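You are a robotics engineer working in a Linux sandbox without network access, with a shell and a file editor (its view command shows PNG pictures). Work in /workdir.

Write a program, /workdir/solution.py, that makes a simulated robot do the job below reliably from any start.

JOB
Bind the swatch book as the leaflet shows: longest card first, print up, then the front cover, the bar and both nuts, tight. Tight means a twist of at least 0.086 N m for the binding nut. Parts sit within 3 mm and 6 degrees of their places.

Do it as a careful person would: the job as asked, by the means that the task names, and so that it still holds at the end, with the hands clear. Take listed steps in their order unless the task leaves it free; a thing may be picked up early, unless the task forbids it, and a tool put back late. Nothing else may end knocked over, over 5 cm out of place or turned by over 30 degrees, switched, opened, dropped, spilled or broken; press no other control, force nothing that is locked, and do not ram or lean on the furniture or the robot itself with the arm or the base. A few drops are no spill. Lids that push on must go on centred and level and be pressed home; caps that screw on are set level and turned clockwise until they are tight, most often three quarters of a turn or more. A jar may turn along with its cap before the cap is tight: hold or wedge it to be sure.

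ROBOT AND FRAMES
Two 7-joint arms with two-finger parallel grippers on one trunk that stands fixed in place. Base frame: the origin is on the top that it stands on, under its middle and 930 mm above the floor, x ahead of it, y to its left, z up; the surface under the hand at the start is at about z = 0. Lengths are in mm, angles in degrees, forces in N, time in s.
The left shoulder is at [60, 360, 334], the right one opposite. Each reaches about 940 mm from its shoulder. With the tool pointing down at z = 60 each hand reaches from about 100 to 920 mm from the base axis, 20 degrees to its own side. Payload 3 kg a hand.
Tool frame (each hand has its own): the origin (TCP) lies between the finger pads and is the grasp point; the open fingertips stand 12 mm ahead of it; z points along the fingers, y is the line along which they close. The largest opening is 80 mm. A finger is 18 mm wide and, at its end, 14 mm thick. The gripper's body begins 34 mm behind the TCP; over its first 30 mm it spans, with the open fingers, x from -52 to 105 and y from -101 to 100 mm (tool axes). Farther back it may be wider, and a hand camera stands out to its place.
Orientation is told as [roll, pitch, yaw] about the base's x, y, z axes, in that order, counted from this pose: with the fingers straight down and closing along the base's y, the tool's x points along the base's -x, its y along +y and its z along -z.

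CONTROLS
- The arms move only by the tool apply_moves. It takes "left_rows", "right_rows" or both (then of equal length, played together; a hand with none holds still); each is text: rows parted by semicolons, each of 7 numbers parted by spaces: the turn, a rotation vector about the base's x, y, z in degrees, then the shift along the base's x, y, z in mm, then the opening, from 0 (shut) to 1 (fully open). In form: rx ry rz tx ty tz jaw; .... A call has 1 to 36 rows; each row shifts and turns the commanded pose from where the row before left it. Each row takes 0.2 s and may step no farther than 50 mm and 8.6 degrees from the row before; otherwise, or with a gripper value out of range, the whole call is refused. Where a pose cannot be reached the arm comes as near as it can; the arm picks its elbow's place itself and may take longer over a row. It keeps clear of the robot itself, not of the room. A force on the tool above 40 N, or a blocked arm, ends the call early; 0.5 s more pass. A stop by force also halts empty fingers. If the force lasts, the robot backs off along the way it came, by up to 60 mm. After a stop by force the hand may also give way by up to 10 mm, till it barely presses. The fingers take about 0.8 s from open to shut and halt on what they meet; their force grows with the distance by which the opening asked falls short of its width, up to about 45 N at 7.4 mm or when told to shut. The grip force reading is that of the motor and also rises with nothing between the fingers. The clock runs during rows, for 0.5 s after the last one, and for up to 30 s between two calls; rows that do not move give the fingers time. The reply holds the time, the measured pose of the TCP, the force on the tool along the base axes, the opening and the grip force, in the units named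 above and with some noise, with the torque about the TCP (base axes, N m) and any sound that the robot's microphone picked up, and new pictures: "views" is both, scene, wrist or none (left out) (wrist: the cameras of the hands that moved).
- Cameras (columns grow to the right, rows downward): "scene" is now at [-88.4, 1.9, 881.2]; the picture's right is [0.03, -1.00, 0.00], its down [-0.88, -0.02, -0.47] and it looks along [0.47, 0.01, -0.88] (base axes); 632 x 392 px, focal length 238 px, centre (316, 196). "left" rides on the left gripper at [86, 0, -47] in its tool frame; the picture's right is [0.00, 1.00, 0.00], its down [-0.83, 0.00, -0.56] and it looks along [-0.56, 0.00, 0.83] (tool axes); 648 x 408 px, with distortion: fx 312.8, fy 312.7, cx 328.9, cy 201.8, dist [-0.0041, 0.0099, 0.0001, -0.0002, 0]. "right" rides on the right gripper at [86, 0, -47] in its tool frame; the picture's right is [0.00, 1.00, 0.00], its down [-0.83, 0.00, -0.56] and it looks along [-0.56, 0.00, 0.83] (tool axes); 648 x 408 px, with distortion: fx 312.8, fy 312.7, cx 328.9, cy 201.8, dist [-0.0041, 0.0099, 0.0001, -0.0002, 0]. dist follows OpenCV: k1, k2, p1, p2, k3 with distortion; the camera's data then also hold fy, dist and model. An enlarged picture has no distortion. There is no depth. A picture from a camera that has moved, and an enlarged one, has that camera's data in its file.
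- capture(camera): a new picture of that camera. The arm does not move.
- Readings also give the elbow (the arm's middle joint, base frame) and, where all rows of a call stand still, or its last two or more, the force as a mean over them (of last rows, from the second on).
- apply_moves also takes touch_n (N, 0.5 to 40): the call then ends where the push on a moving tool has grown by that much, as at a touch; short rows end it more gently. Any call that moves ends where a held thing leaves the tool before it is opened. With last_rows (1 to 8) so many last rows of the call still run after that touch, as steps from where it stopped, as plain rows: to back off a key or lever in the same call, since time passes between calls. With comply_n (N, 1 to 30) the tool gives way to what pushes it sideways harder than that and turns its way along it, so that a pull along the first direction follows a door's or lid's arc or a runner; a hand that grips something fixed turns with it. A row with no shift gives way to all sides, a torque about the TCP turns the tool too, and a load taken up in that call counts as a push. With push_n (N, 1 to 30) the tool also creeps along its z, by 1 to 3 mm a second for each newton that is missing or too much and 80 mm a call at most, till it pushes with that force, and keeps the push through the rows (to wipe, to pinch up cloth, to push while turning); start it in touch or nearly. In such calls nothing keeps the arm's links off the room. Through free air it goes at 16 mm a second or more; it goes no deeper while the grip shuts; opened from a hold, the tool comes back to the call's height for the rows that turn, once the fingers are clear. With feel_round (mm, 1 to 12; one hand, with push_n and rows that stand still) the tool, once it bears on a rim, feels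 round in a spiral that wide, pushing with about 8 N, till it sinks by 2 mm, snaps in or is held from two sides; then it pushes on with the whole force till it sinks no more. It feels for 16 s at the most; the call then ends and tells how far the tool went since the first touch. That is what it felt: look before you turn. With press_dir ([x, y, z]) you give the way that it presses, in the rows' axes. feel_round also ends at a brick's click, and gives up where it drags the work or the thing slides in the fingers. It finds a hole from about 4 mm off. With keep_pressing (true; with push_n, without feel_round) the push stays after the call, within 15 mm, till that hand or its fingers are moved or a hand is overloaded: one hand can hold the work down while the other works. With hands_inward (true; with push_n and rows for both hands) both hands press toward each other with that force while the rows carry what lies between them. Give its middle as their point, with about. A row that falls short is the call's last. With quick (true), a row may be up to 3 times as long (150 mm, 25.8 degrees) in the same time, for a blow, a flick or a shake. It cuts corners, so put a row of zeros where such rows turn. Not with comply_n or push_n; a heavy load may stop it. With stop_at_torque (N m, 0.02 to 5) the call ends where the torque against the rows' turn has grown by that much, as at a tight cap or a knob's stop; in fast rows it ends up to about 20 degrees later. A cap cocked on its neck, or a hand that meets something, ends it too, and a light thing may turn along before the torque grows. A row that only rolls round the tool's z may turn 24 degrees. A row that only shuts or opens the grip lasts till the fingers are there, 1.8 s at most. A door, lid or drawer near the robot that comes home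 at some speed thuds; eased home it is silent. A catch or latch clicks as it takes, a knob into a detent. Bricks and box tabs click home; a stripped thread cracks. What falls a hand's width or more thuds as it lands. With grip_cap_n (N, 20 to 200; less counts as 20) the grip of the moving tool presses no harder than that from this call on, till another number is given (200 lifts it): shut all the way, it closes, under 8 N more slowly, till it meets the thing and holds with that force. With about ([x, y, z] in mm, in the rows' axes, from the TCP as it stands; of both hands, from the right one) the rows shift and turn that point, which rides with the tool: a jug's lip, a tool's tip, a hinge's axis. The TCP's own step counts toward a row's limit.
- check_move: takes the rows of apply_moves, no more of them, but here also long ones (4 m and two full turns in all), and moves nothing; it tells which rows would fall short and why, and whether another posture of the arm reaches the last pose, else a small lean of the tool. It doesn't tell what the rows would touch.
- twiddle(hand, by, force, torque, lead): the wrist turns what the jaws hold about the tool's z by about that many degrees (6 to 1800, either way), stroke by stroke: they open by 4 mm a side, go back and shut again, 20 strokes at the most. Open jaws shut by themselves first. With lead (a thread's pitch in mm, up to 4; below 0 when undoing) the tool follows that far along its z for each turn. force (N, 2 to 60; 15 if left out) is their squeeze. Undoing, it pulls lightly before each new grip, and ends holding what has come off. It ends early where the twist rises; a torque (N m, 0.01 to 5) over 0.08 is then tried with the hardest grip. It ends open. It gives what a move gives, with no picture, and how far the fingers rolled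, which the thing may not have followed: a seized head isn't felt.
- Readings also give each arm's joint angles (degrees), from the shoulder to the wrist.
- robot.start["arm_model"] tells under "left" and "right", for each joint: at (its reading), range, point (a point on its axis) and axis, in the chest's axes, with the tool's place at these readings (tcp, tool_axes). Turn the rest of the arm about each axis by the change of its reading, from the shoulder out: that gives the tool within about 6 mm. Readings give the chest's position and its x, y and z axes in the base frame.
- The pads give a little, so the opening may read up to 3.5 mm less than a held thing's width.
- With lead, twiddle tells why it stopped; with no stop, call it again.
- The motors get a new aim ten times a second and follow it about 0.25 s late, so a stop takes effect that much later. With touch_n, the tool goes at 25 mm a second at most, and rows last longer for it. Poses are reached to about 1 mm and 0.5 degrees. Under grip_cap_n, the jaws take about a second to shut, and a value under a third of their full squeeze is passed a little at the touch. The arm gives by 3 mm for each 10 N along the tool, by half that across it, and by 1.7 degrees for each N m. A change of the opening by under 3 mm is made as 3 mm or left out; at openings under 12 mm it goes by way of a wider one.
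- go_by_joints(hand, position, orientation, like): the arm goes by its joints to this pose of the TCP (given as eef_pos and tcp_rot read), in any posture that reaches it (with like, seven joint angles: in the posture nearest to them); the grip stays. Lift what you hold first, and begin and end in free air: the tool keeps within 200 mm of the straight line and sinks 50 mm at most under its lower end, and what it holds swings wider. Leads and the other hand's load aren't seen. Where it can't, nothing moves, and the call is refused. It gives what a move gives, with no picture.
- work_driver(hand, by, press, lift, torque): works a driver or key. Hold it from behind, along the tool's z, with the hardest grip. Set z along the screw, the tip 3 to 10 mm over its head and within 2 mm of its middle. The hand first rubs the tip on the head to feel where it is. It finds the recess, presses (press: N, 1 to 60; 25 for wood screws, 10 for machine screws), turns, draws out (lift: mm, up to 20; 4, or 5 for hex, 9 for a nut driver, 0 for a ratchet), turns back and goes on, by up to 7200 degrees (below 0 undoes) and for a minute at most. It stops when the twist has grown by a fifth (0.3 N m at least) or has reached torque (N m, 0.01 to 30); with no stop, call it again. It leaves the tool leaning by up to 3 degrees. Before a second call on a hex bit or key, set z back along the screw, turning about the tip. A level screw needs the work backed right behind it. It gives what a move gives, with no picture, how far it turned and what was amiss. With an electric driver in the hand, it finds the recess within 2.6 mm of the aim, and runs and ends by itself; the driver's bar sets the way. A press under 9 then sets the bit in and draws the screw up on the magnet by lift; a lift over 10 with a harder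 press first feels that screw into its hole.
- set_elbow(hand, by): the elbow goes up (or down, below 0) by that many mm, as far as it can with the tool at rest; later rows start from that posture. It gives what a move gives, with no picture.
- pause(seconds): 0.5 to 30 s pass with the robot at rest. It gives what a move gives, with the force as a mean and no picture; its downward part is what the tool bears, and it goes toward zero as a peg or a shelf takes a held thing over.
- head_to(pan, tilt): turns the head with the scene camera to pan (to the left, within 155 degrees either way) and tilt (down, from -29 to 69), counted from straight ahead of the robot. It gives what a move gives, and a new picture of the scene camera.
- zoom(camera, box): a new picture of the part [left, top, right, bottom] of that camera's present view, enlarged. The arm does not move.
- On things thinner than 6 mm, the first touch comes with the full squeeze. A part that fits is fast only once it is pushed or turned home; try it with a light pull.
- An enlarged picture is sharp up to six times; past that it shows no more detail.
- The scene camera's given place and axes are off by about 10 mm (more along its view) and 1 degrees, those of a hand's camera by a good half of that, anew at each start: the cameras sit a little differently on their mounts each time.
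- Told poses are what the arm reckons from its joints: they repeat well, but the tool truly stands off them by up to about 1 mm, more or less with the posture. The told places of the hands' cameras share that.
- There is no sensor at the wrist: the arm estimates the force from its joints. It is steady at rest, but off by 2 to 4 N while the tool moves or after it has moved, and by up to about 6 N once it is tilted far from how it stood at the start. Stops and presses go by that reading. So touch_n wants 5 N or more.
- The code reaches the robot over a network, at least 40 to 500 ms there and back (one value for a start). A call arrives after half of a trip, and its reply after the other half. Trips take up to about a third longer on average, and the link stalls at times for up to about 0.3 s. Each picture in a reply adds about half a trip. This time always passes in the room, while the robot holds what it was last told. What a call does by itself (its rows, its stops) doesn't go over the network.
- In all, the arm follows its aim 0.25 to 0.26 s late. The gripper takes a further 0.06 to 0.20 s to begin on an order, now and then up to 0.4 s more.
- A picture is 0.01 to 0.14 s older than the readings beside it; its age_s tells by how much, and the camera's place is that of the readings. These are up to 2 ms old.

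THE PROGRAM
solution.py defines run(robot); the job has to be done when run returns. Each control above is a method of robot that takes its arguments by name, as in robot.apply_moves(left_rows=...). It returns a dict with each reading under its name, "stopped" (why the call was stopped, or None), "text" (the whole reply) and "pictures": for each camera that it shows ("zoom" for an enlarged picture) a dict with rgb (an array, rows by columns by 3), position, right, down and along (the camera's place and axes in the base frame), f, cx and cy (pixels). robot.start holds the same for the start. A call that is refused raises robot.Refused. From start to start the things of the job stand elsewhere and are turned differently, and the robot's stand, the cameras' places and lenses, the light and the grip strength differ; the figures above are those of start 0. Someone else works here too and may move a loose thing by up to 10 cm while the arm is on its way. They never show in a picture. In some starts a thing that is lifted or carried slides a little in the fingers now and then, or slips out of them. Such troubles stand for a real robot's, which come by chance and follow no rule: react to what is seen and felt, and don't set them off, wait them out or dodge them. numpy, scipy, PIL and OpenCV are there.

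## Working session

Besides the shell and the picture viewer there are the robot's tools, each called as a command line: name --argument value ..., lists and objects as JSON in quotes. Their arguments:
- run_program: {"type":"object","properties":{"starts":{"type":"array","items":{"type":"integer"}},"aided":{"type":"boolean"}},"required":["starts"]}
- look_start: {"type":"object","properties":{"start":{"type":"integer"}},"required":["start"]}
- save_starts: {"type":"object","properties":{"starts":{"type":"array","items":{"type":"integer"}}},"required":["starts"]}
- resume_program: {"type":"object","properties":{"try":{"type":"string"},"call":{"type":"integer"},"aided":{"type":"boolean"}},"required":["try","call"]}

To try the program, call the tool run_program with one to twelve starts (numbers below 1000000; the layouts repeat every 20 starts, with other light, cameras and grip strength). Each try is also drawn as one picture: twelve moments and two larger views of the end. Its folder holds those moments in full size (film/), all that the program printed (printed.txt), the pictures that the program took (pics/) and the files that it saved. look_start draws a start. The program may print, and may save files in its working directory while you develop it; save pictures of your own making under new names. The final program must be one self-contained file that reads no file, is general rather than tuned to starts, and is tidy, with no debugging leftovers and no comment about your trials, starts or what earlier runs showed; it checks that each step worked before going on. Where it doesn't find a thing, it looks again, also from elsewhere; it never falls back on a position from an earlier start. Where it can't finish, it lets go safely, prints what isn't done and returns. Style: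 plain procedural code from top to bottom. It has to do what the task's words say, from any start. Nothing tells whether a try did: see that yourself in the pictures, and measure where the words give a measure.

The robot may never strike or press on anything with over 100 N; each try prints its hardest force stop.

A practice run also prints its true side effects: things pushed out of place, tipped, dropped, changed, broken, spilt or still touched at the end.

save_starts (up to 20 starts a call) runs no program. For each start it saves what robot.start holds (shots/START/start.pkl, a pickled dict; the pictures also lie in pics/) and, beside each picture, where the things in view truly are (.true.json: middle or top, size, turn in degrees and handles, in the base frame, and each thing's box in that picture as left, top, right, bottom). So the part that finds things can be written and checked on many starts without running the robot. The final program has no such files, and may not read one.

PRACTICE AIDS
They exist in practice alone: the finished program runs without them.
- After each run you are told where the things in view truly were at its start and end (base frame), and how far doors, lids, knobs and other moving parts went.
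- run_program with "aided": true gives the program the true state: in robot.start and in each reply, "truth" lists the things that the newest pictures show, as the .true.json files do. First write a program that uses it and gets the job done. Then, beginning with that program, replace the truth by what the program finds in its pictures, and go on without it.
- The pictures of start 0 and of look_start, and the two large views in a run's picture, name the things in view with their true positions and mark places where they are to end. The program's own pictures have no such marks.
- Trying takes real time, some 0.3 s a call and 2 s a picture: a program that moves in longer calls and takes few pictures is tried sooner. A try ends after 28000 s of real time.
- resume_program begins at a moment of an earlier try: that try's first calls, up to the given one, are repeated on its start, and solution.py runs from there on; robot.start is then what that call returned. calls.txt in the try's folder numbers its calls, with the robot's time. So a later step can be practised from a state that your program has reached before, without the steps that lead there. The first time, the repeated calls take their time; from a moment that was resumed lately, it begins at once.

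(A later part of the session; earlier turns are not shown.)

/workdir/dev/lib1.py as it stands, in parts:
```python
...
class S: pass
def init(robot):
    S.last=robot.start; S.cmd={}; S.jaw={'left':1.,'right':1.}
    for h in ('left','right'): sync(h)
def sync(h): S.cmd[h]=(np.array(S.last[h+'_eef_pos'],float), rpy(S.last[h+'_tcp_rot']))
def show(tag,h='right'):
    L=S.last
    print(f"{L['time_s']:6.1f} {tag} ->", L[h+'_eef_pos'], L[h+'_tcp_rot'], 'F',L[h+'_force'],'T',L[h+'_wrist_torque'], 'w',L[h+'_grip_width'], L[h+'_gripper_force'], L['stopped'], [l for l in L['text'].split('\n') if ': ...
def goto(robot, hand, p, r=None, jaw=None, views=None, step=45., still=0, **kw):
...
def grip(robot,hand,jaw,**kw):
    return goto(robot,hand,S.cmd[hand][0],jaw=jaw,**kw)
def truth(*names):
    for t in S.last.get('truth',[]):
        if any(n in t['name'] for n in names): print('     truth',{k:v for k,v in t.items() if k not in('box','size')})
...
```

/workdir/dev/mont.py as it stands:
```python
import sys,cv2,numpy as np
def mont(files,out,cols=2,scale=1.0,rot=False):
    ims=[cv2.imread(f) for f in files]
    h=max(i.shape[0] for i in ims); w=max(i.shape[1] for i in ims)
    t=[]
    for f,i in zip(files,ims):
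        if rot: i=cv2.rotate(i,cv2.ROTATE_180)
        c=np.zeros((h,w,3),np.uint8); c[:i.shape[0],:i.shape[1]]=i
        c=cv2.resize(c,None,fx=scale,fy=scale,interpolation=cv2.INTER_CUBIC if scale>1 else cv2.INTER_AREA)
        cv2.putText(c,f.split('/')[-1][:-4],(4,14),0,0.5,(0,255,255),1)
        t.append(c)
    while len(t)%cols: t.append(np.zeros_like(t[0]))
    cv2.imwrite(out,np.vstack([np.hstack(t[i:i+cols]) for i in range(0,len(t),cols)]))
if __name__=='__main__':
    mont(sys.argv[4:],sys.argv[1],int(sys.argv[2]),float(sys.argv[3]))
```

run_program --starts '[0]' --aided true

```text
start 0: the program ran to its end; ended at 217 s after 93 calls; force stops 0; side effects: swatch nut is still touched; picture: runs/007_start0/film.png
truly, at the start (base frame, mm): back cover middle [325.0, 5.0, 34.0], turned -90.0 degrees; red sample card middle [435.0, -107.0, 21.0], turned -90.0 degrees; blue sample card middle [310.0, 195.0, 21.0], turned -90.0 degrees; green sample card middle [305.0, -185.0, 21.0], turned -90.0 degrees; white sample card middle [450.0, 117.0, 21.0], turned -90.0 degrees; purple sample card middle [295.0, 117.0, 21.0], turned -90.0 degrees; orange sample card middle [460.0, -185.0, 21.0], turned -90.0 degrees; yellow sample card middle [465.0, 195.0, 21.0], turned -90.0 degrees; front cover middle [280.0, -107.0, 21.0], turned -90.0 degrees; binding bar middle [450.0, 5.0, 15.0], turned 0.0 degrees; binding nut middle [505.0, 33.0, 17.0], turned -90.0 degrees; binding nut middle [488.0, -5.0, 17.0], turned 88.0 degrees; sponge middle [510.0, -310.0, 16.0]; printed sheet middle [555.0, 509.0, 113.0], its own corners [[750.0, 316.0, 113.0], [658.0, 764.0, 113.0], [359.0, 702.0, 113.0], [452.0, 255.0, 113.0]], 100% lying open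; outsize tag pack middle [390.0, -300.0, 18.0], turned 174.0 degrees; printed sheet middle [555.0, 513.0, 114.0], its own corners [[749.0, 318.0, 114.0], [660.0, 766.0, 114.0], [361.0, 707.0, 114.0], [450.0, 259.0, 114.0]], 100% lying open
truly, at the end (base frame, mm): back cover middle [326.0, 5.0, 34.0], turned -90.0 degrees; red sample card middle [331.0, 5.0, 16.0], turned -90.0 degrees; blue sample card middle [336.0, 5.0, 19.0], turned -90.0 degrees; white sample card middle [345.0, 6.0, 25.0], turned -90.0 degrees; purple sample card middle [351.0, 6.0, 28.0], turned -90.0 degrees; yellow sample card middle [361.0, 6.0, 34.0], turned -90.0 degrees; front cover middle [366.0, 6.0, 37.0], turned -90.0 degrees; binding bar middle [373.0, 5.0, 50.0], turned 90.0 degrees; binding nut middle [397.0, 4.0, 67.0], turned -71.0 degrees; binding nut middle [488.0, -5.0, 17.0], turned 88.0 degrees; beige work board middle [375.0, 5.0, 10.0], turned -90.0 degrees; swatch book leaflet middle [672.0, -14.0, 133.0], turned -94.0 degrees; printed sheet middle [555.0, 509.0, 113.0], its own corners [[750.0, 316.0, 113.0], [658.0, 764.0, 113.0], [359.0, 702.0, 113.0], [452.0, 255.0, 113.0]], 100% lying open; printed sheet middle [555.0, 513.0, 114.0], its own corners [[749.0, 318.0, 114.0], [660.0, 766.0, 114.0], [361.0, 707.0, 114.0], [450.0, 259.0, 114.0]], 100% lying open; printed sheet middle [555.0, 516.0, 115.0], its own corners [[750.0, 322.0, 115.0], [659.0, 770.0, 114.0], [360.0, 710.0, 114.0], [451.0, 262.0, 114.0]], 100% lying open; printed sheet middle [555.0, 519.0, 115.0], its own corners [[748.0, 324.0, 115.0], [661.0, 773.0, 115.0], [361.0, 714.0, 115.0], [449.0, 266.0, 115.0]], 100% lying open
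.9 right [450.0, 5.0, 24.5] None -> [448.9, 5.1, 23.9] [-0.2, 0.0, 0.1] F [0.6, 1.1, 2.2] T [-0.03, 0.11, 0.02] w 71.8 17.1 None []
 190.3 right [450, 5, 85] None -> [449.6, 4.9, 84.1] [-0.2, 0.0, 0.1] F [0.4, 1.0, 0.1] T [-0.05, 0.16, 0.18] w 71.8 17.3 None []
 193.5 right [373, 5, 85] (0, 0, 90) -> [372.7, 5.2, 84.1] [0.3, -0.1, 89.8] F [1.0, 0.7, 0.0] T [-0.23, 0.12, 0.16] w 71.8 16.8 None []
 195.6 right [373, 5, 74] None -> [372.4, 5.4, 73.2] [0.3, -0.1, 89.7] F [-0.7, 0.5, 0.6] T [-0.2, -0.05, 0.25] w 71.8 17.1 None []
     truth {'name': 'binding bar', 'centre': [373.0, 5.0, 65.0], 'yaw': 90.0, 'tilt': 0, 'foot_top_z': [60.0, 69.0]}
 198.8 right [373, 5, 54] None -> [372.6, 5.3, 58.1] [-0.1, -0.1, 90.0] F [-0.6, -0.5, 1.7] T [0.02, -0.15, 0.15] w 71.8 17.1 stopped in row 10 (right hand): the force on the tool changed by as much as was asked; the commanded pose now lies on the row's line, as far along as the tool got []
     truth {'name': 'binding bar', 'centre': [373.0, 5.0, 50.0], 'yaw': 90.0, 'tilt': 0, 'foot_top_z': [45.0, 54.0]}
 200.2 right [372.6, 5.3, 58.1] None -> [372.6, 5.3, 58.0] [-0.1, 0.0, 90.0] F [-0.1, -0.3, 0.6] T [0.03, -0.11, 0.16] w 80.0 0.0 None []
 201.7 right [373, 5, 100] None -> [372.8, 4.7, 99.8] [-0.1, -0.1, 90.0] F [1.4, 2.0, 0.6] T [-0.07, 0.0, 0.19] w 80.0 0.1 None []
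     truth {'name': 'binding bar', 'centre': [373.0, 5.0, 50.0], 'yaw': 90.0, 'tilt': 0, 'foot_top_z': [46.0, 54.0]}
 205.5 right [505, 33, 90] (0, 0, -20) -> [504.1, 33.1, 90.4] [-0.1, 0.4, -20.4] F [-2.2, 0.3, 1.3] T [-0.01, -0.21, 0.3] w 29.0 0.1 None []
 209.1 right [505, 33, 25] None -> [504.8, 33.0, 25.3] [0.0, 0.3, -20.1] F [-1.3, -0.1, 0.4] T [-0.04, -0.37, 0.03] w 29.0 0.1 None []
 210.9 right [505.0, 33.0, 25.0] None -> [504.7, 33.0, 25.3] [0.0, 0.3, -20.1] F [-1.3, -0.1, 0.3] T [-0.03, -0.35, 0.03] w 19.1 17.1 None []
 213.1 right [505, 33, 85] None -> [504.1, 32.8, 85.1] [0.0, 0.3, -20.1] F [-1.0, 1.8, -0.1] T [-0.31, -0.11, 0.14] w 19.1 17.5 None []
 214.9 right [398, 5, 85] (0, 0, 0) -> [397.6, 4.5, 85.5] [0.1, 0.2, -0.2] F [0.7, 1.2, 1.2] T [-0.01, -0.18, 0.15] w 19.1 17.5 None []
 216.8 right [398, 5, 75] None -> [397.5, 4.4, 75.3] [0.1, 0.3, -0.2] F [0.0, 0.2, 0.7] T [-0.11, -0.11, 0.24] w 19.1 17.1 None []
     truth {'name': 'binding nut', 'centre': [397.0, 4.0, 67.0], 'yaw': -71.0, 'tilt': 0, 'foot_top_z': [61.0, 73.0]}
     truth {'name': 'binding nut', 'centre': [488.0, -5.0, 17.0], 'yaw': 88.0, 'tilt': 0, 'foot_top_z': [11.0, 23.0]}
```

```bash
cd /workdir; R=$(ls -d runs/* | tail -1); grep -E "stopped|truth" $R/printed.txt | cut -c1-230; tail -1 $R/calls.txt; python3 dev/mont.py pics/m2.png 5 0.6 $(ls $R/pics/*.png | grep -v 000_)
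```

```text
     truth {'name': 'red sample card', 'centre': [330.0, 5.0, 62.0], 'yaw': -90.0, 'tilt': 0, 'foot_top_z': [61.0, 64.0]}
     truth {'name': 'red sample card', 'centre': [330.0, 4.0, 17.0], 'yaw': -90.0, 'tilt': 0, 'foot_top_z': [15.0, 18.0]}
     truth {'name': 'blue sample card', 'centre': [335.0, 4.0, 63.0], 'yaw': -90.0, 'tilt': 0, 'foot_top_z': [61.0, 64.0]}
     truth {'name': 'blue sample card', 'centre': [335.0, 5.0, 20.0], 'yaw': -90.0, 'tilt': 0, 'foot_top_z': [18.0, 21.0]}
     truth {'name': 'green sample card', 'centre': [340.0, 5.0, 63.0], 'yaw': -91.0, 'tilt': 0, 'foot_top_z': [61.0, 64.0]}
  63.4 right [383.0, 5.0, 29.5] None -> [383.1, 4.9, 51.6] [0.0, 0.0, 0.0] F [0.0, -0.4, 0.8] T [-0.07, 0.06, 0.23] w 47.5 17.0 stopped in row 12 (right hand): the force on the tool changed by as much as was asked; the commanded p
     truth {'name': 'green sample card', 'centre': [340.0, 5.0, 23.0], 'yaw': -91.0, 'tilt': 0, 'foot_top_z': [21.0, 24.0]}
     truth {'name': 'white sample card', 'centre': [344.0, 5.0, 62.0], 'yaw': -91.0, 'tilt': 0, 'foot_top_z': [61.0, 64.0]}
     truth {'name': 'white sample card', 'centre': [344.0, 5.0, 26.0], 'yaw': -91.0, 'tilt': 0, 'foot_top_z': [24.0, 27.0]}
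     truth {'name': 'purple sample card', 'centre': [350.0, 5.0, 63.0], 'yaw': -91.0, 'tilt': 0, 'foot_top_z': [61.0, 64.0]}
     truth {'name': 'purple sample card', 'centre': [350.0, 5.0, 29.0], 'yaw': -90.0, 'tilt': 0, 'foot_top_z': [27.0, 30.0]}
     truth {'name': 'orange sample card', 'centre': [354.0, 5.0, 63.0], 'yaw': -91.0, 'tilt': 0, 'foot_top_z': [61.0, 64.0]}
     truth {'name': 'orange sample card', 'centre': [355.0, 5.0, 31.0], 'yaw': -90.0, 'tilt': 0, 'foot_top_z': [30.0, 33.0]}
     truth {'name': 'yellow sample card', 'centre': [359.0, 5.0, 62.0], 'yaw': -90.0, 'tilt': 0, 'foot_top_z': [61.0, 64.0]}
 152.9 right [322.0, 5.0, 41.0] None -> [321.5, 5.8, 46.3] [0.0, 20.0, -180.0] F [0.6, 0.4, 2.4] T [-0.04, 0.1, 0.2] w 47.5 17.9 stopped in row 14 (right hand): the force on the tool changed by as much as was asked; the commanded 
     truth {'name': 'yellow sample card', 'centre': [359.0, 5.0, 34.0], 'yaw': -90.0, 'tilt': 0, 'foot_top_z': [33.0, 36.0]}
     truth {'name': 'front cover', 'centre': [365.0, 4.0, 62.0], 'yaw': -91.0, 'tilt': 0, 'foot_top_z': [61.0, 64.0]}
     truth {'name': 'front cover', 'centre': [365.0, 6.0, 37.0], 'yaw': -90.0, 'tilt': 0, 'foot_top_z': [36.0, 39.0]}
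     truth {'name': 'binding bar', 'centre': [373.0, 5.0, 65.0], 'yaw': 90.0, 'tilt': 0, 'foot_top_z': [60.0, 69.0]}
 198.8 right [373, 5, 54] None -> [372.6, 5.3, 58.1] [-0.1, -0.1, 90.0] F [-0.6, -0.5, 1.7] T [0.02, -0.15, 0.15] w 71.8 17.1 stopped in row 10 (right hand): the force on the tool changed by as much as was asked; the commanded pos
     truth {'name': 'binding bar', 'centre': [373.0, 5.0, 50.0], 'yaw': 90.0, 'tilt': 0, 'foot_top_z': [45.0, 54.0]}
     truth {'name': 'binding bar', 'centre': [373.0, 5.0, 50.0], 'yaw': 90.0, 'tilt': 0, 'foot_top_z': [46.0, 54.0]}
     truth {'name': 'binding nut', 'centre': [397.0, 4.0, 67.0], 'yaw': -71.0, 'tilt': 0, 'foot_top_z': [61.0, 73.0]}
     truth {'name': 'binding nut', 'centre': [488.0, -5.0, 17.0], 'yaw': 88.0, 'tilt': 0, 'foot_top_z': [11.0, 23.0]}
93 216.8 s apply_moves
```

View /workdir/pics/m2.png

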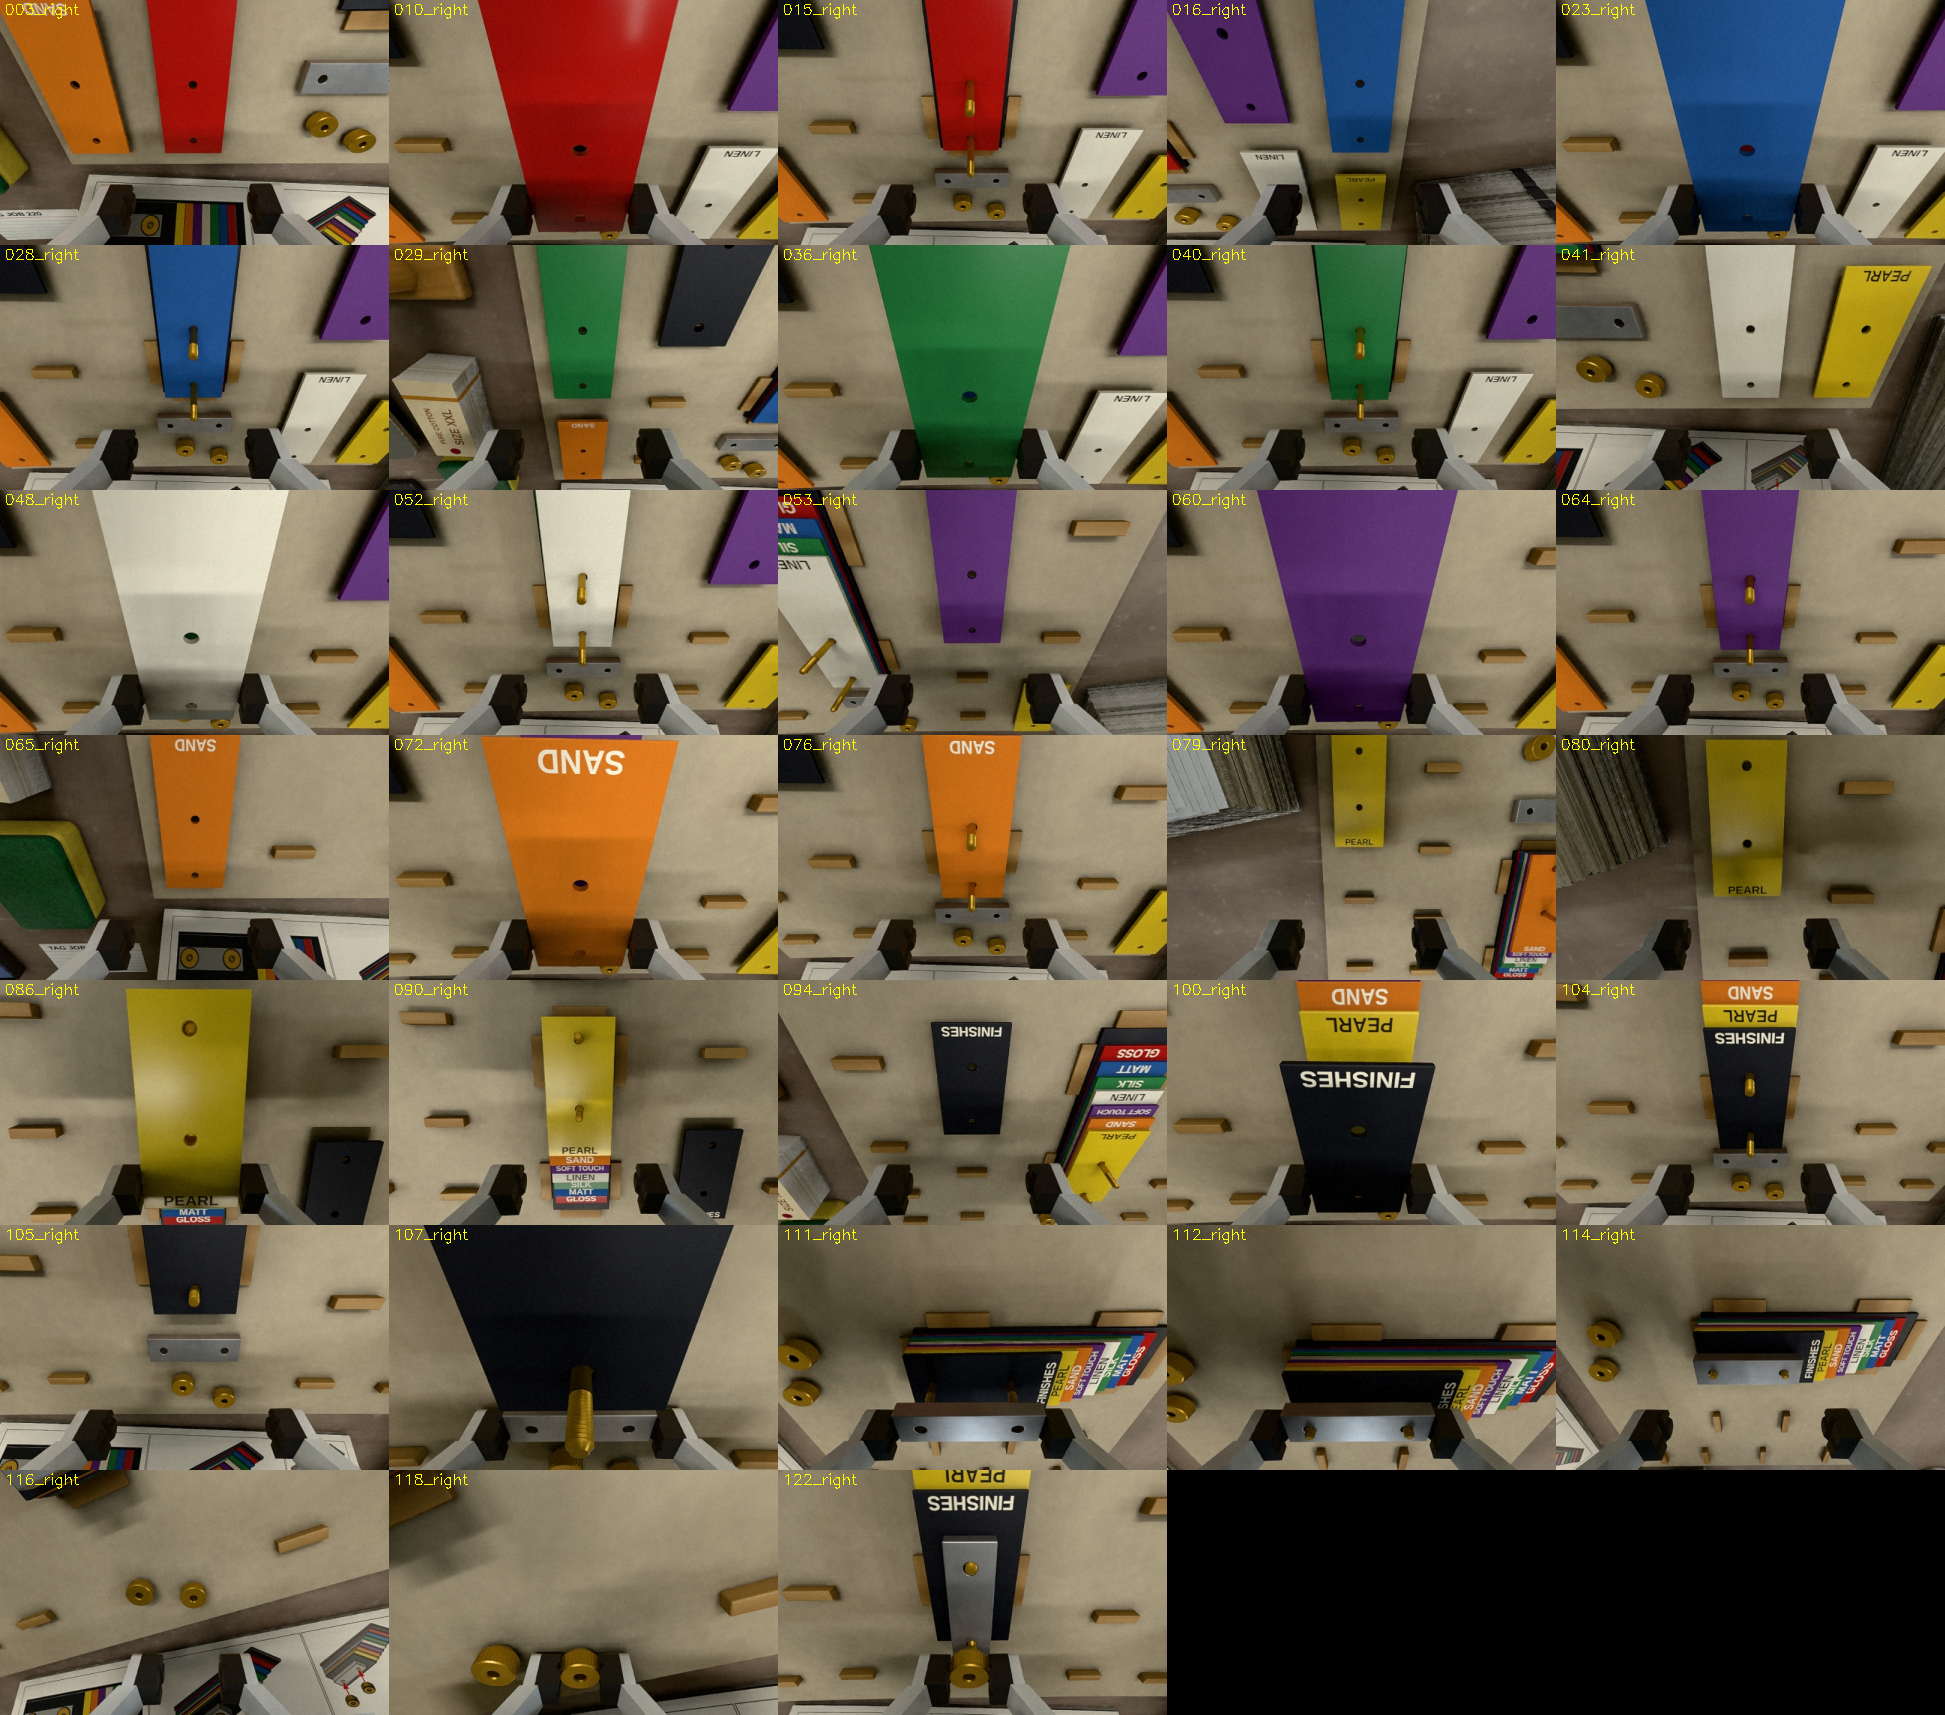

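```bash
cd /workdir; tail -14 runs/007_start0/calls.txt; cat >> dev/lib1.py <<'EOF'
def rel(robot, hand, rows, **kw):
    S.last = robot.apply_moves(**{hand+'_rows': ';'.join(' '.join(f'{v:.4f}' for v in list(r)+[S.jaw[hand]]) for r in rows)}, **kw)
    p,r=S.cmd[hand]
    for q in rows:
        p=p+np.array(q[3:6]); r=Rot.from_rotvec(q[:3],degrees=True)*r
    S.cmd[hand]=(p,r)
    if S.last['stopped'] or 'push_n' in kw: sync(hand)
    show(f'rel {len(rows)} {kw}',hand)
def extra():
    std=('left_','right_','chest','head pan','time_s','right joints','left joints')
    print('    TEXT',[l for l in S.last['text'].split('\n') if not l.startswith(std)], [k for k in S.last if not k.startswith(std)])
EOF
cat dev/lib1.py > solution.py; cat >> solution.py <<'EOF'
def run(robot):
    init(robot); H='right'; S.jaw[H]=0
    show('start'); 
    rel(robot,H,[[0]*6]*4,push_n=5,feel_round=2,views='wrist'); extra(); truth('bar','back')
    goto(robot,H,[373,5,54],step=1,touch_n=12,views='wrist'); truth('bar')
    grip(robot,H,1)
    goto(robot,H,[373,5,100],step=15,views='wrist'); truth('bar')
    goto(robot,H,[505,33,90],(0,-0,-20),jaw=0.36)
    goto(robot,H,[505,33,25],step=8,touch_n=10)
    grip(robot,H,0)
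    goto(robot,H,[505,33,85],step=10)
    goto(robot,H,[398.5,5.5,85],(0,0,0),step=25)
    goto(robot,H,[398.5,5.5,75],step=2,views='wrist'); truth('nut')
    goto(robot,H,[398.5,5.5,66],step=0.5,touch_n=5,views='wrist'); truth('nut')
    for i in range(5):
        S.last=robot.twiddle(hand=H,by=1800 if i else 360,force=15,lead=0.8,torque=0.12); show('twiddle'); extra()
        S.last=robot.pause(seconds=0.5); 
        r=robot.capture(camera='right'); S.last['truth']=r.get('truth',[]); truth('nut','bar')
EOF
```

```text
80 186.2 s apply_moves
81 187.9 s apply_moves
82 190.3 s apply_moves
83 193.5 s apply_moves
84 195.6 s apply_moves
85 198.8 s apply_moves
86 200.2 s apply_moves
87 201.7 s apply_moves
88 205.5 s apply_moves
89 209.1 s apply_moves
90 210.9 s apply_moves
91 213.1 s apply_moves
92 214.9 s apply_moves
93 216.8 s apply_moves
```

resume_program --try "007_start0" --call 85 --aided true

```text
start 0: the program ran to its end; ended at 416 s after 26 calls; force stops 0; side effects: none; picture: runs/008_start0/film.png
truly, at the start (base frame, mm): back cover middle [325.0, 5.0, 34.0], turned -90.0 degrees; red sample card middle [435.0, -107.0, 21.0], turned -90.0 degrees; blue sample card middle [310.0, 195.0, 21.0], turned -90.0 degrees; green sample card middle [305.0, -185.0, 21.0], turned -90.0 degrees; white sample card middle [450.0, 117.0, 21.0], turned -90.0 degrees; purple sample card middle [295.0, 117.0, 21.0], turned -90.0 degrees; orange sample card middle [460.0, -185.0, 21.0], turned -90.0 degrees; yellow sample card middle [465.0, 195.0, 21.0], turned -90.0 degrees; front cover middle [280.0, -107.0, 21.0], turned -90.0 degrees; binding bar middle [450.0, 5.0, 15.0], turned 0.0 degrees; binding nut middle [505.0, 33.0, 17.0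], turned -90.0 degrees; binding nut middle [488.0, -5.0, 17.0], turned 88.0 degrees; sponge middle [510.0, -310.0, 16.0]; printed sheet middle [555.0, 509.0, 113.0], its own corners [[750.0, 316.0, 113.0], [658.0, 764.0, 113.0], [359.0, 702.0, 113.0], [452.0, 255.0, 113.0]], 100% lying open; outsize tag pack middle [390.0, -300.0, 18.0], turned 174.0 degrees; printed sheet middle [555.0, 513.0, 114.0], its own corners [[749.0, 318.0, 114.0], [660.0, 766.0, 114.0], [361.0, 707.0, 114.0], [450.0, 259.0, 114.0]], 100% lying open
truly, at the end (base frame, mm): back cover middle [325.0, 5.0, 34.0], turned -90.0 degrees; red sample card middle [331.0, 5.0, 16.0], turned -90.0 degrees; blue sample card middle [336.0, 5.0, 19.0], turned -90.0 degrees; green sample card middle [341.0, 5.0, 22.0], turned -90.0 degrees; white sample card middle [345.0, 5.0, 25.0], turned -90.0 degrees; purple sample card middle [351.0, 5.0, 28.0], turned -90.0 degrees; orange sample card middle [355.0, 5.0, 31.0], turned -90.0 degrees; yellow sample card middle [360.0, 5.0, 34.0], turned -90.0 degrees; front cover middle [365.0, 5.0, 37.0], turned -90.0 degrees; binding bar middle [373.0, 5.0, 43.0], turned 90.0 degrees; binding nut middle [396.0, 5.0, 53.0], turned -99.0 degrees; binding nut middle [488.0, -5.0, 17.0], turned 88.0 degrees; beige work board middle [375.0, 5.0, 10.0], turned -90.0 degrees; swatch book leaflet middle [672.0, -14.0, 133.0], turned -94.0 degrees; printed sheet middle [555.0, 509.0, 113.0], its own corners [[750.0, 316.0, 113.0], [658.0, 764.0, 113.0], [359.0, 702.0, 113.0], [452.0, 255.0, 113.0]], 100% lying open; printed sheet middle [555.0, 513.0, 114.0], its own corners [[749.0, 318.0, 114.0], [660.0, 766.0, 114.0], [361.0, 707.0, 114.0], [450.0, 259.0, 114.0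]], 100% lying open
', 'text', 'fingers rolled', 'strokes', 'truth', 'pictures']
     truth {'name': 'binding bar', 'centre': [373.0, 5.0, 43.0], 'yaw': 90.0, 'tilt': 0, 'foot_top_z': [39.0, 47.0]}
     truth {'name': 'binding nut', 'centre': [396.0, 5.0, 55.0], 'yaw': 15.0, 'tilt': 0, 'foot_top_z': [49.0, 61.0]}
     truth {'name': 'binding nut', 'centre': [488.0, -5.0, 17.0], 'yaw': 88.0, 'tilt': 0, 'foot_top_z': [11.0, 23.0]}
 387.3 twiddle -> [396.1, 5.1, 60.1] [0.8, 0.3, 43.7] F [0.0, 1.1, -0.1] T [-0.01, -0.15, 0.1] w 31.1 0.0 the twist at the wrist rose to the torque asked for []
    TEXT ['fingers rolled: 801.0', 'strokes: 7', 'stopped: the twist at the wrist rose to the torque asked for'] ['stopped', 'text', 'fingers rolled', 'strokes', 'truth', 'pictures']
     truth {'name': 'binding bar', 'centre': [373.0, 5.0, 43.0], 'yaw': 90.0, 'tilt': 0, 'foot_top_z': [39.0, 47.0]}
     truth {'name': 'binding nut', 'centre': [396.0, 5.0, 53.0], 'yaw': -91.0, 'tilt': 0, 'foot_top_z': [47.0, 59.0]}
     truth {'name': 'binding nut', 'centre': [488.0, -5.0, 17.0], 'yaw': 88.0, 'tilt': 0, 'foot_top_z': [11.0, 23.0]}
 400.9 twiddle -> [396.4, 5.4, 60.1] [0.5, 0.3, 40.4] F [-0.8, 0.1, 1.1] T [-0.15, -0.19, 0.09] w 31.1 0.0 the twist at the wrist rose to the torque asked for []
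    TEXT ['fingers rolled: 2.0', 'strokes: 2', 'stopped: the twist at the wrist rose to the torque asked for'] ['stopped', 'text', 'fingers rolled', 'strokes', 'truth', 'pictures']
     truth {'name': 'binding bar', 'centre': [373.0, 5.0, 43.0], 'yaw': 90.0, 'tilt': 0, 'foot_top_z': [39.0, 47.0]}
     truth {'name': 'binding nut', 'centre': [396.0, 5.0, 53.0], 'yaw': -95.0, 'tilt': 0, 'foot_top_z': [47.0, 59.0]}
     truth {'name': 'binding nut', 'centre': [488.0, -5.0, 17.0], 'yaw': 88.0, 'tilt': 0, 'foot_top_z': [11.0, 23.0]}
 414.2 twiddle -> [396.4, 5.5, 59.9] [0.3, 0.2, 34.4] F [-0.7, 1.8, 0.6] T [-0.23, 0.0, 0.08] w 31.1 0.1 the twist at the wrist rose to the torque asked for []
    TEXT ['fingers rolled: 2.0', 'strokes: 2', 'stopped: the twist at the wrist rose to the torque asked for'] ['stopped', 'text', 'fingers rolled', 'strokes', 'truth', 'pictures']
     truth {'name': 'binding bar', 'centre': [373.0, 5.0, 43.0], 'yaw': 90.0, 'tilt': 0, 'foot_top_z': [39.0, 47.0]}
     truth {'name': 'binding nut', 'centre': [396.0, 5.0, 53.0], 'yaw': -99.0, 'tilt': 0, 'foot_top_z': [47.0, 59.0]}
     truth {'name': 'binding nut', 'centre': [488.0, -5.0, 17.0], 'yaw': 88.0, 'tilt': 0, 'foot_top_z': [11.0, 23.0]}
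```

```bash
cd /workdir; R=$(ls -d runs/* | tail -1); cat $R/printed.txt | cut -c1-420; python3 dev/mont.py pics/m2.png 4 0.7 $(ls $R/pics/*.png | grep -v 000_ | tail -12)
```

```text
 198.8 start -> [372.6, 5.1, 58.0] [-0.1, -0.1, 90.0] F [-0.6, -0.5, 1.7] T [0.02, -0.15, 0.15] w 71.8 17.1 stopped in row 10 (right hand): the force on the tool changed by as much as was asked; the commanded pose now lies on the row's line, as far along as the tool got []
 202.9 rel 4 {'push_n': 5, 'feel_round': 2, 'views': 'wrist'} -> [371.7, 5.6, 50.5] [0.1, -0.1, 90.1] F [-0.1, 1.3, 1.0] T [-0.11, -0.12, 0.23] w 71.8 17.1 stopped in row 4 (right hand): it sank and bears again, or is held from two sides; the commanded pose is now the measured one []
    TEXT ['the right tool went since the first touch: [-1.0, 0.6, -7.4]', 'stopped in row 4 (right hand): it sank and bears again, or is held from two sides; the commanded pose is now the measured one'] ['stopped', 'text', 'the right tool went since the first touch', 'stopped in row 4 (right hand)', 'truth', 'pictures']
     truth {'name': 'back cover', 'centre': [325.0, 6.0, 34.0], 'yaw': -90.0, 'tilt': 0, 'foot_top_z': [11.0, 57.0]}
     truth {'name': 'binding bar', 'centre': [372.0, 6.0, 42.0], 'yaw': 90.0, 'tilt': 0, 'foot_top_z': [38.0, 46.0]}
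 204.7 right [373, 5, 54] None -> [372.7, 5.9, 53.7] [0.2, -0.1, 90.1] F [-0.1, 1.2, -0.3] T [-0.18, -0.04, 0.14] w 71.8 16.6 None []
     truth {'name': 'binding bar', 'centre': [373.0, 6.0, 46.0], 'yaw': 90.0, 'tilt': 0, 'foot_top_z': [42.0, 50.0]}
 206.0 right [373.0, 5.0, 54.0] None -> [373.5, 5.9, 54.0] [0.2, -0.1, 90.1] F [-0.5, 1.4, 0.3] T [-0.2, -0.12, 0.14] w 80.0 0.1 None []
 207.8 right [373, 5, 100] None -> [372.7, 5.1, 99.9] [0.2, -0.1, 90.1] F [-0.4, 1.1, 0.5] T [-0.15, -0.25, -0.1] w 80.0 0.1 None []
     truth {'name': 'binding bar', 'centre': [373.0, 6.0, 42.0], 'yaw': 90.0, 'tilt': 0, 'foot_top_z': [38.0, 46.0]}
 211.6 right [505, 33, 90] (0, 0, -20) -> [504.7, 33.9, 90.3] [0.0, 0.2, -20.1] F [0.4, 0.8, 0.1] T [-0.17, -0.06, 0.23] w 29.0 0.1 None []
 215.1 right [505, 33, 25] None -> [504.7, 33.7, 25.2] [0.0, 0.1, -19.8] F [0.0, 1.2, 1.6] T [-0.13, -0.19, 0.14] w 29.0 0.2 None []
 216.9 right [505.0, 33.0, 25.0] None -> [504.7, 33.3, 25.1] [0.1, 0.1, -19.8] F [0.2, 1.3, 1.4] T [-0.13, -0.15, 0.14] w 19.1 17.1 None []
 219.0 right [505, 33, 85] None -> [504.5, 33.5, 85.6] [0.1, 0.1, -19.8] F [-0.5, -0.3, -0.1] T [-0.16, -0.03, 0.26] w 19.1 17.2 None []
 220.8 right [398.5, 5.5, 85.0] (0, 0, 0) -> [398.7, 5.6, 85.6] [0.1, -0.1, -0.1] F [-0.2, 0.8, 1.6] T [0.08, -0.1, 0.16] w 19.1 17.6 None []
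 222.6 right [398.5, 5.5, 75.0] None -> [398.0, 5.8, 75.2] [0.1, 0.0, -0.1] F [0.0, 0.5, 1.3] T [0.16, -0.05, 0.32] w 19.1 17.6 None []
     truth {'name': 'binding nut', 'centre': [398.0, 5.0, 67.0], 'yaw': -71.0, 'tilt': 0, 'foot_top_z': [61.0, 73.0]}
     truth {'name': 'binding nut', 'centre': [488.0, -5.0, 17.0], 'yaw': 88.0, 'tilt': 0, 'foot_top_z': [11.0, 23.0]}
 227.2 right [398.5, 5.5, 66.0] None -> [397.9, 5.9, 67.0] [0.1, 0.1, -0.1] F [-2.4, 1.0, 1.8] T [0.14, -0.05, 0.41] w 18.9 17.2 None []
     truth {'name': 'binding nut', 'centre': [397.0, 6.0, 59.0], 'yaw': -73.0, 'tilt': 1, 'foot_top_z': [53.0, 65.0]}
     truth {'name': 'binding nut', 'centre': [488.0, -5.0, 17.0], 'yaw': 88.0, 'tilt': 0, 'foot_top_z': [11.0, 23.0]}
 256.0 twiddle -> [396.4, 5.7, 64.9] [-0.1, -0.3, -0.1] F [-1.6, 0.8, 0.1] T [0.08, -0.12, 0.09] w 31.1 0.0 None []
    TEXT ['fingers rolled: 360.0', 'strokes: 4'] ['stopped', 'text', 'fingers rolled', 'strokes', 'truth', 'pictures']
     truth {'name': 'binding bar', 'centre': [373.0, 6.0, 42.0], 'yaw': 90.0, 'tilt': 0, 'foot_top_z': [38.0, 46.0]}
     truth {'name': 'binding nut', 'centre': [397.0, 5.0, 57.0], 'yaw': -74.0, 'tilt': 0, 'foot_top_z': [51.0, 63.0]}
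     truth {'name': 'binding nut', 'centre': [488.0, -5.0, 17.0], 'yaw': 88.0, 'tilt': 0, 'foot_top_z': [11.0, 23.0]}
 318.3 twiddle -> [395.9, 4.7, 61.9] [-0.8, 0.6, -90.9] F [-1.4, 0.4, 1.4] T [-0.1, -0.06, 0.18] w 31.1 0.1 None []
    TEXT ['fingers rolled: 990.0', 'strokes: 7'] ['stopped', 'text', 'fingers rolled', 'strokes', 'truth', 'pictures']
     truth {'name': 'binding bar', 'centre': [373.0, 5.0, 43.0], 'yaw': 90.0, 'tilt': 0, 'foot_top_z': [39.0, 47.0]}
     truth {'name': 'binding nut', 'centre': [396.0, 5.0, 55.0], 'yaw': 15.0, 'tilt': 0, 'foot_top_z': [49.0, 61.0]}
     truth {'name': 'binding nut', 'centre': [488.0, -5.0, 17.0], 'yaw': 88.0, 'tilt': 0, 'foot_top_z': [11.0, 23.0]}
 387.3 twiddle -> [396.1, 5.1, 60.1] [0.8, 0.3, 43.7] F [0.0, 1.1, -0.1] T [-0.01, -0.15, 0.1] w 31.1 0.0 the twist at the wrist rose to the torque asked for []
    TEXT ['fingers rolled: 801.0', 'strokes: 7', 'stopped: the twist at the wrist rose to the torque asked for'] ['stopped', 'text', 'fingers rolled', 'strokes', 'truth', 'pictures']
     truth {'name': 'binding bar', 'centre': [373.0, 5.0, 43.0], 'yaw': 90.0, 'tilt': 0, 'foot_top_z': [39.0, 47.0]}
     truth {'name': 'binding nut', 'centre': [396.0, 5.0, 53.0], 'yaw': -91.0, 'tilt': 0, 'foot_top_z': [47.0, 59.0]}
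     truth {'name': 'binding nut', 'centre': [488.0, -5.0, 17.0], 'yaw': 88.0, 'tilt': 0, 'foot_top_z': [11.0, 23.0]}
 400.9 twiddle -> [396.4, 5.4, 60.1] [0.5, 0.3, 40.4] F [-0.8, 0.1, 1.1] T [-0.15, -0.19, 0.09] w 31.1 0.0 the twist at the wrist rose to the torque asked for []
    TEXT ['fingers rolled: 2.0', 'strokes: 2', 'stopped: the twist at the wrist rose to the torque asked for'] ['stopped', 'text', 'fingers rolled', 'strokes', 'truth', 'pictures']
     truth {'name': 'binding bar', 'centre': [373.0, 5.0, 43.0], 'yaw': 90.0, 'tilt': 0, 'foot_top_z': [39.0, 47.0]}
     truth {'name': 'binding nut', 'centre': [396.0, 5.0, 53.0], 'yaw': -95.0, 'tilt': 0, 'foot_top_z': [47.0, 59.0]}
     truth {'name': 'binding nut', 'centre': [488.0, -5.0, 17.0], 'yaw': 88.0, 'tilt': 0, 'foot_top_z': [11.0, 23.0]}
 414.2 twiddle -> [396.4, 5.5, 59.9] [0.3, 0.2, 34.4] F [-0.7, 1.8, 0.6] T [-0.23, 0.0, 0.08] w 31.1 0.1 the twist at the wrist rose to the torque asked for []
    TEXT ['fingers rolled: 2.0', 'strokes: 2', 'stopped: the twist at the wrist rose to the torque asked for'] ['stopped', 'text', 'fingers rolled', 'strokes', 'truth', 'pictures']
     truth {'name': 'binding bar', 'centre': [373.0, 5.0, 43.0], 'yaw': 90.0, 'tilt': 0, 'foot_top_z': [39.0, 47.0]}
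     truth {'name': 'binding nut', 'centre': [396.0, 5.0, 53.0], 'yaw': -99.0, 'tilt': 0, 'foot_top_z': [47.0, 59.0]}
     truth {'name': 'binding nut', 'centre': [488.0, -5.0, 17.0], 'yaw': 88.0, 'tilt': 0, 'foot_top_z': [11.0, 23.0]}
```

View /workdir/pics/m2.png

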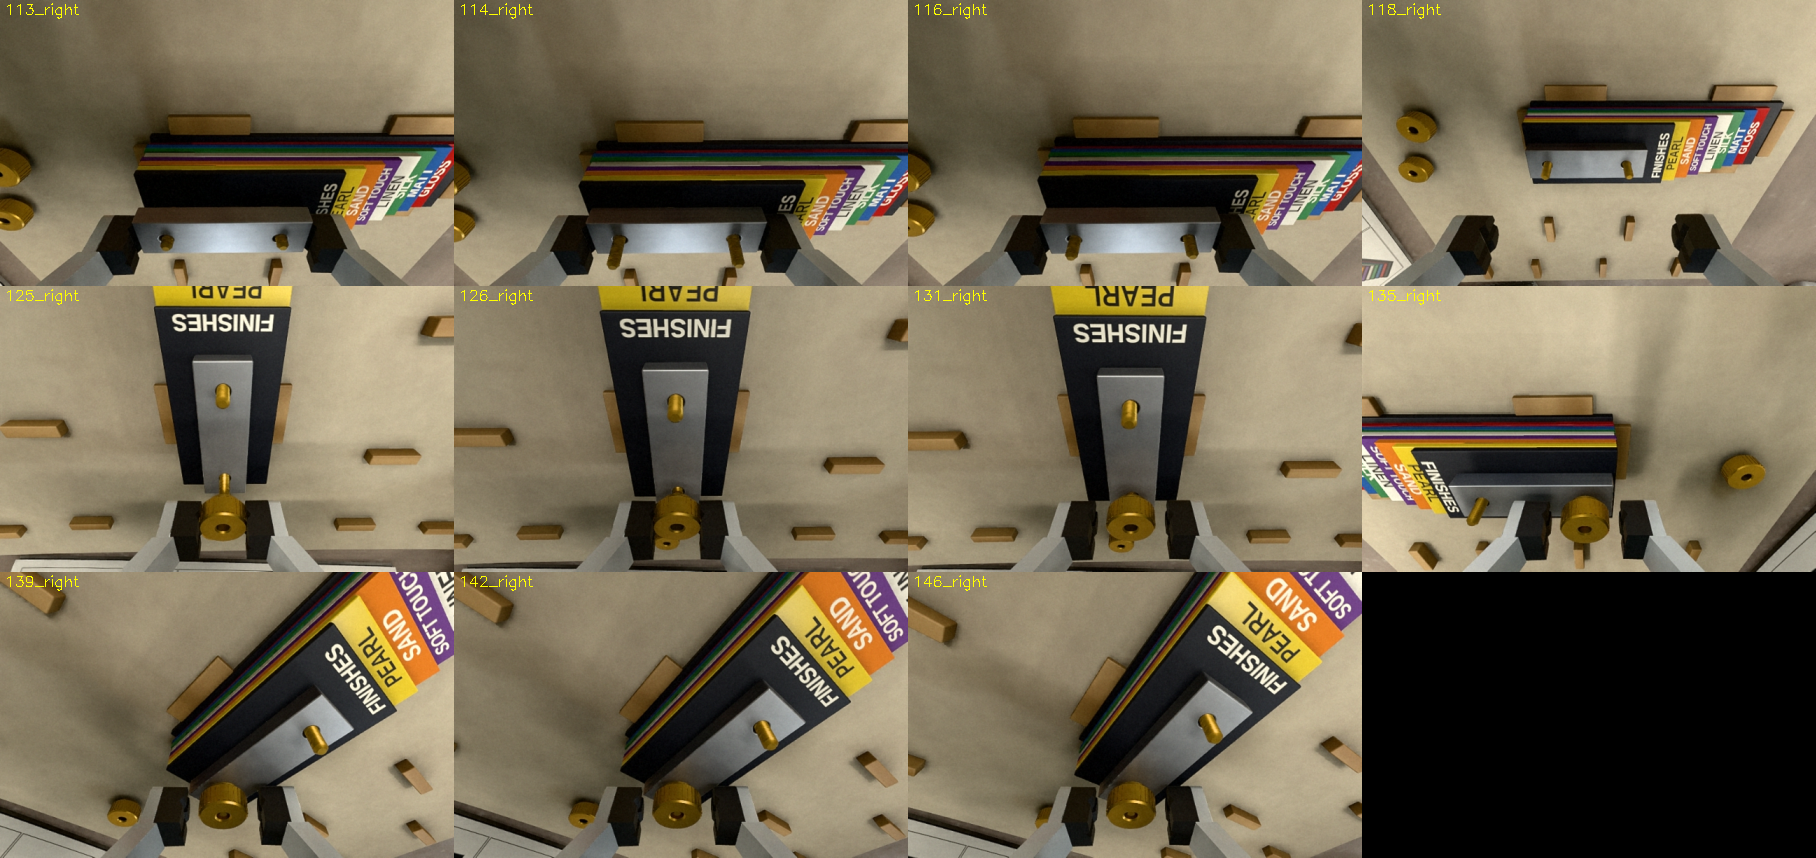

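```bash
cd /workdir; tail -17 runs/008_start0/calls.txt; cat dev/lib1.py > solution.py; cat >> solution.py <<'EOF'
def nut(robot):
    r=robot.capture(camera='right')
    for t in r['truth']:
        if 'nut' in t['name'] and t['centre'][2]>40: print('      nut',t['centre'],t['yaw'],t['tilt'])
def run(robot):
    init(robot); H='right'; S.jaw[H]=31/80
    S.last=robot.twiddle(hand=H,by=660,force=15,lead=0.8); show('twiddle'); extra(); sync(H); nut(robot)
    p=S.cmd[H][0]
    goto(robot,H,p,(0,0,S.last['right_tcp_rot'][2]+ (150 if S.last['right_tcp_rot'][2]<0 else 0)))
    grip(robot,H,0,grip_cap_n=200); nut(robot)
    for i in range(36):
        rel(robot,H,[[0,0,-3,0,0,0]]*2+[[0]*6]*2); extra() if 'sound' in S.last['text'] or 'crack' in S.last['text'] else None
        if i%3==2: nut(robot)
EOF
```

```text
95 222.6 s apply_moves
96 227.2 s apply_moves
97 256.0 s twiddle
98 257.4 s pause
99 257.7 s capture
100 318.3 s twiddle
101 319.6 s pause
102 319.9 s capture
103 387.3 s twiddle
104 388.7 s pause
105 389.0 s capture
106 400.9 s twiddle
107 402.2 s pause
108 402.5 s capture
109 414.2 s twiddle
110 415.5 s pause
111 415.9 s capture
```

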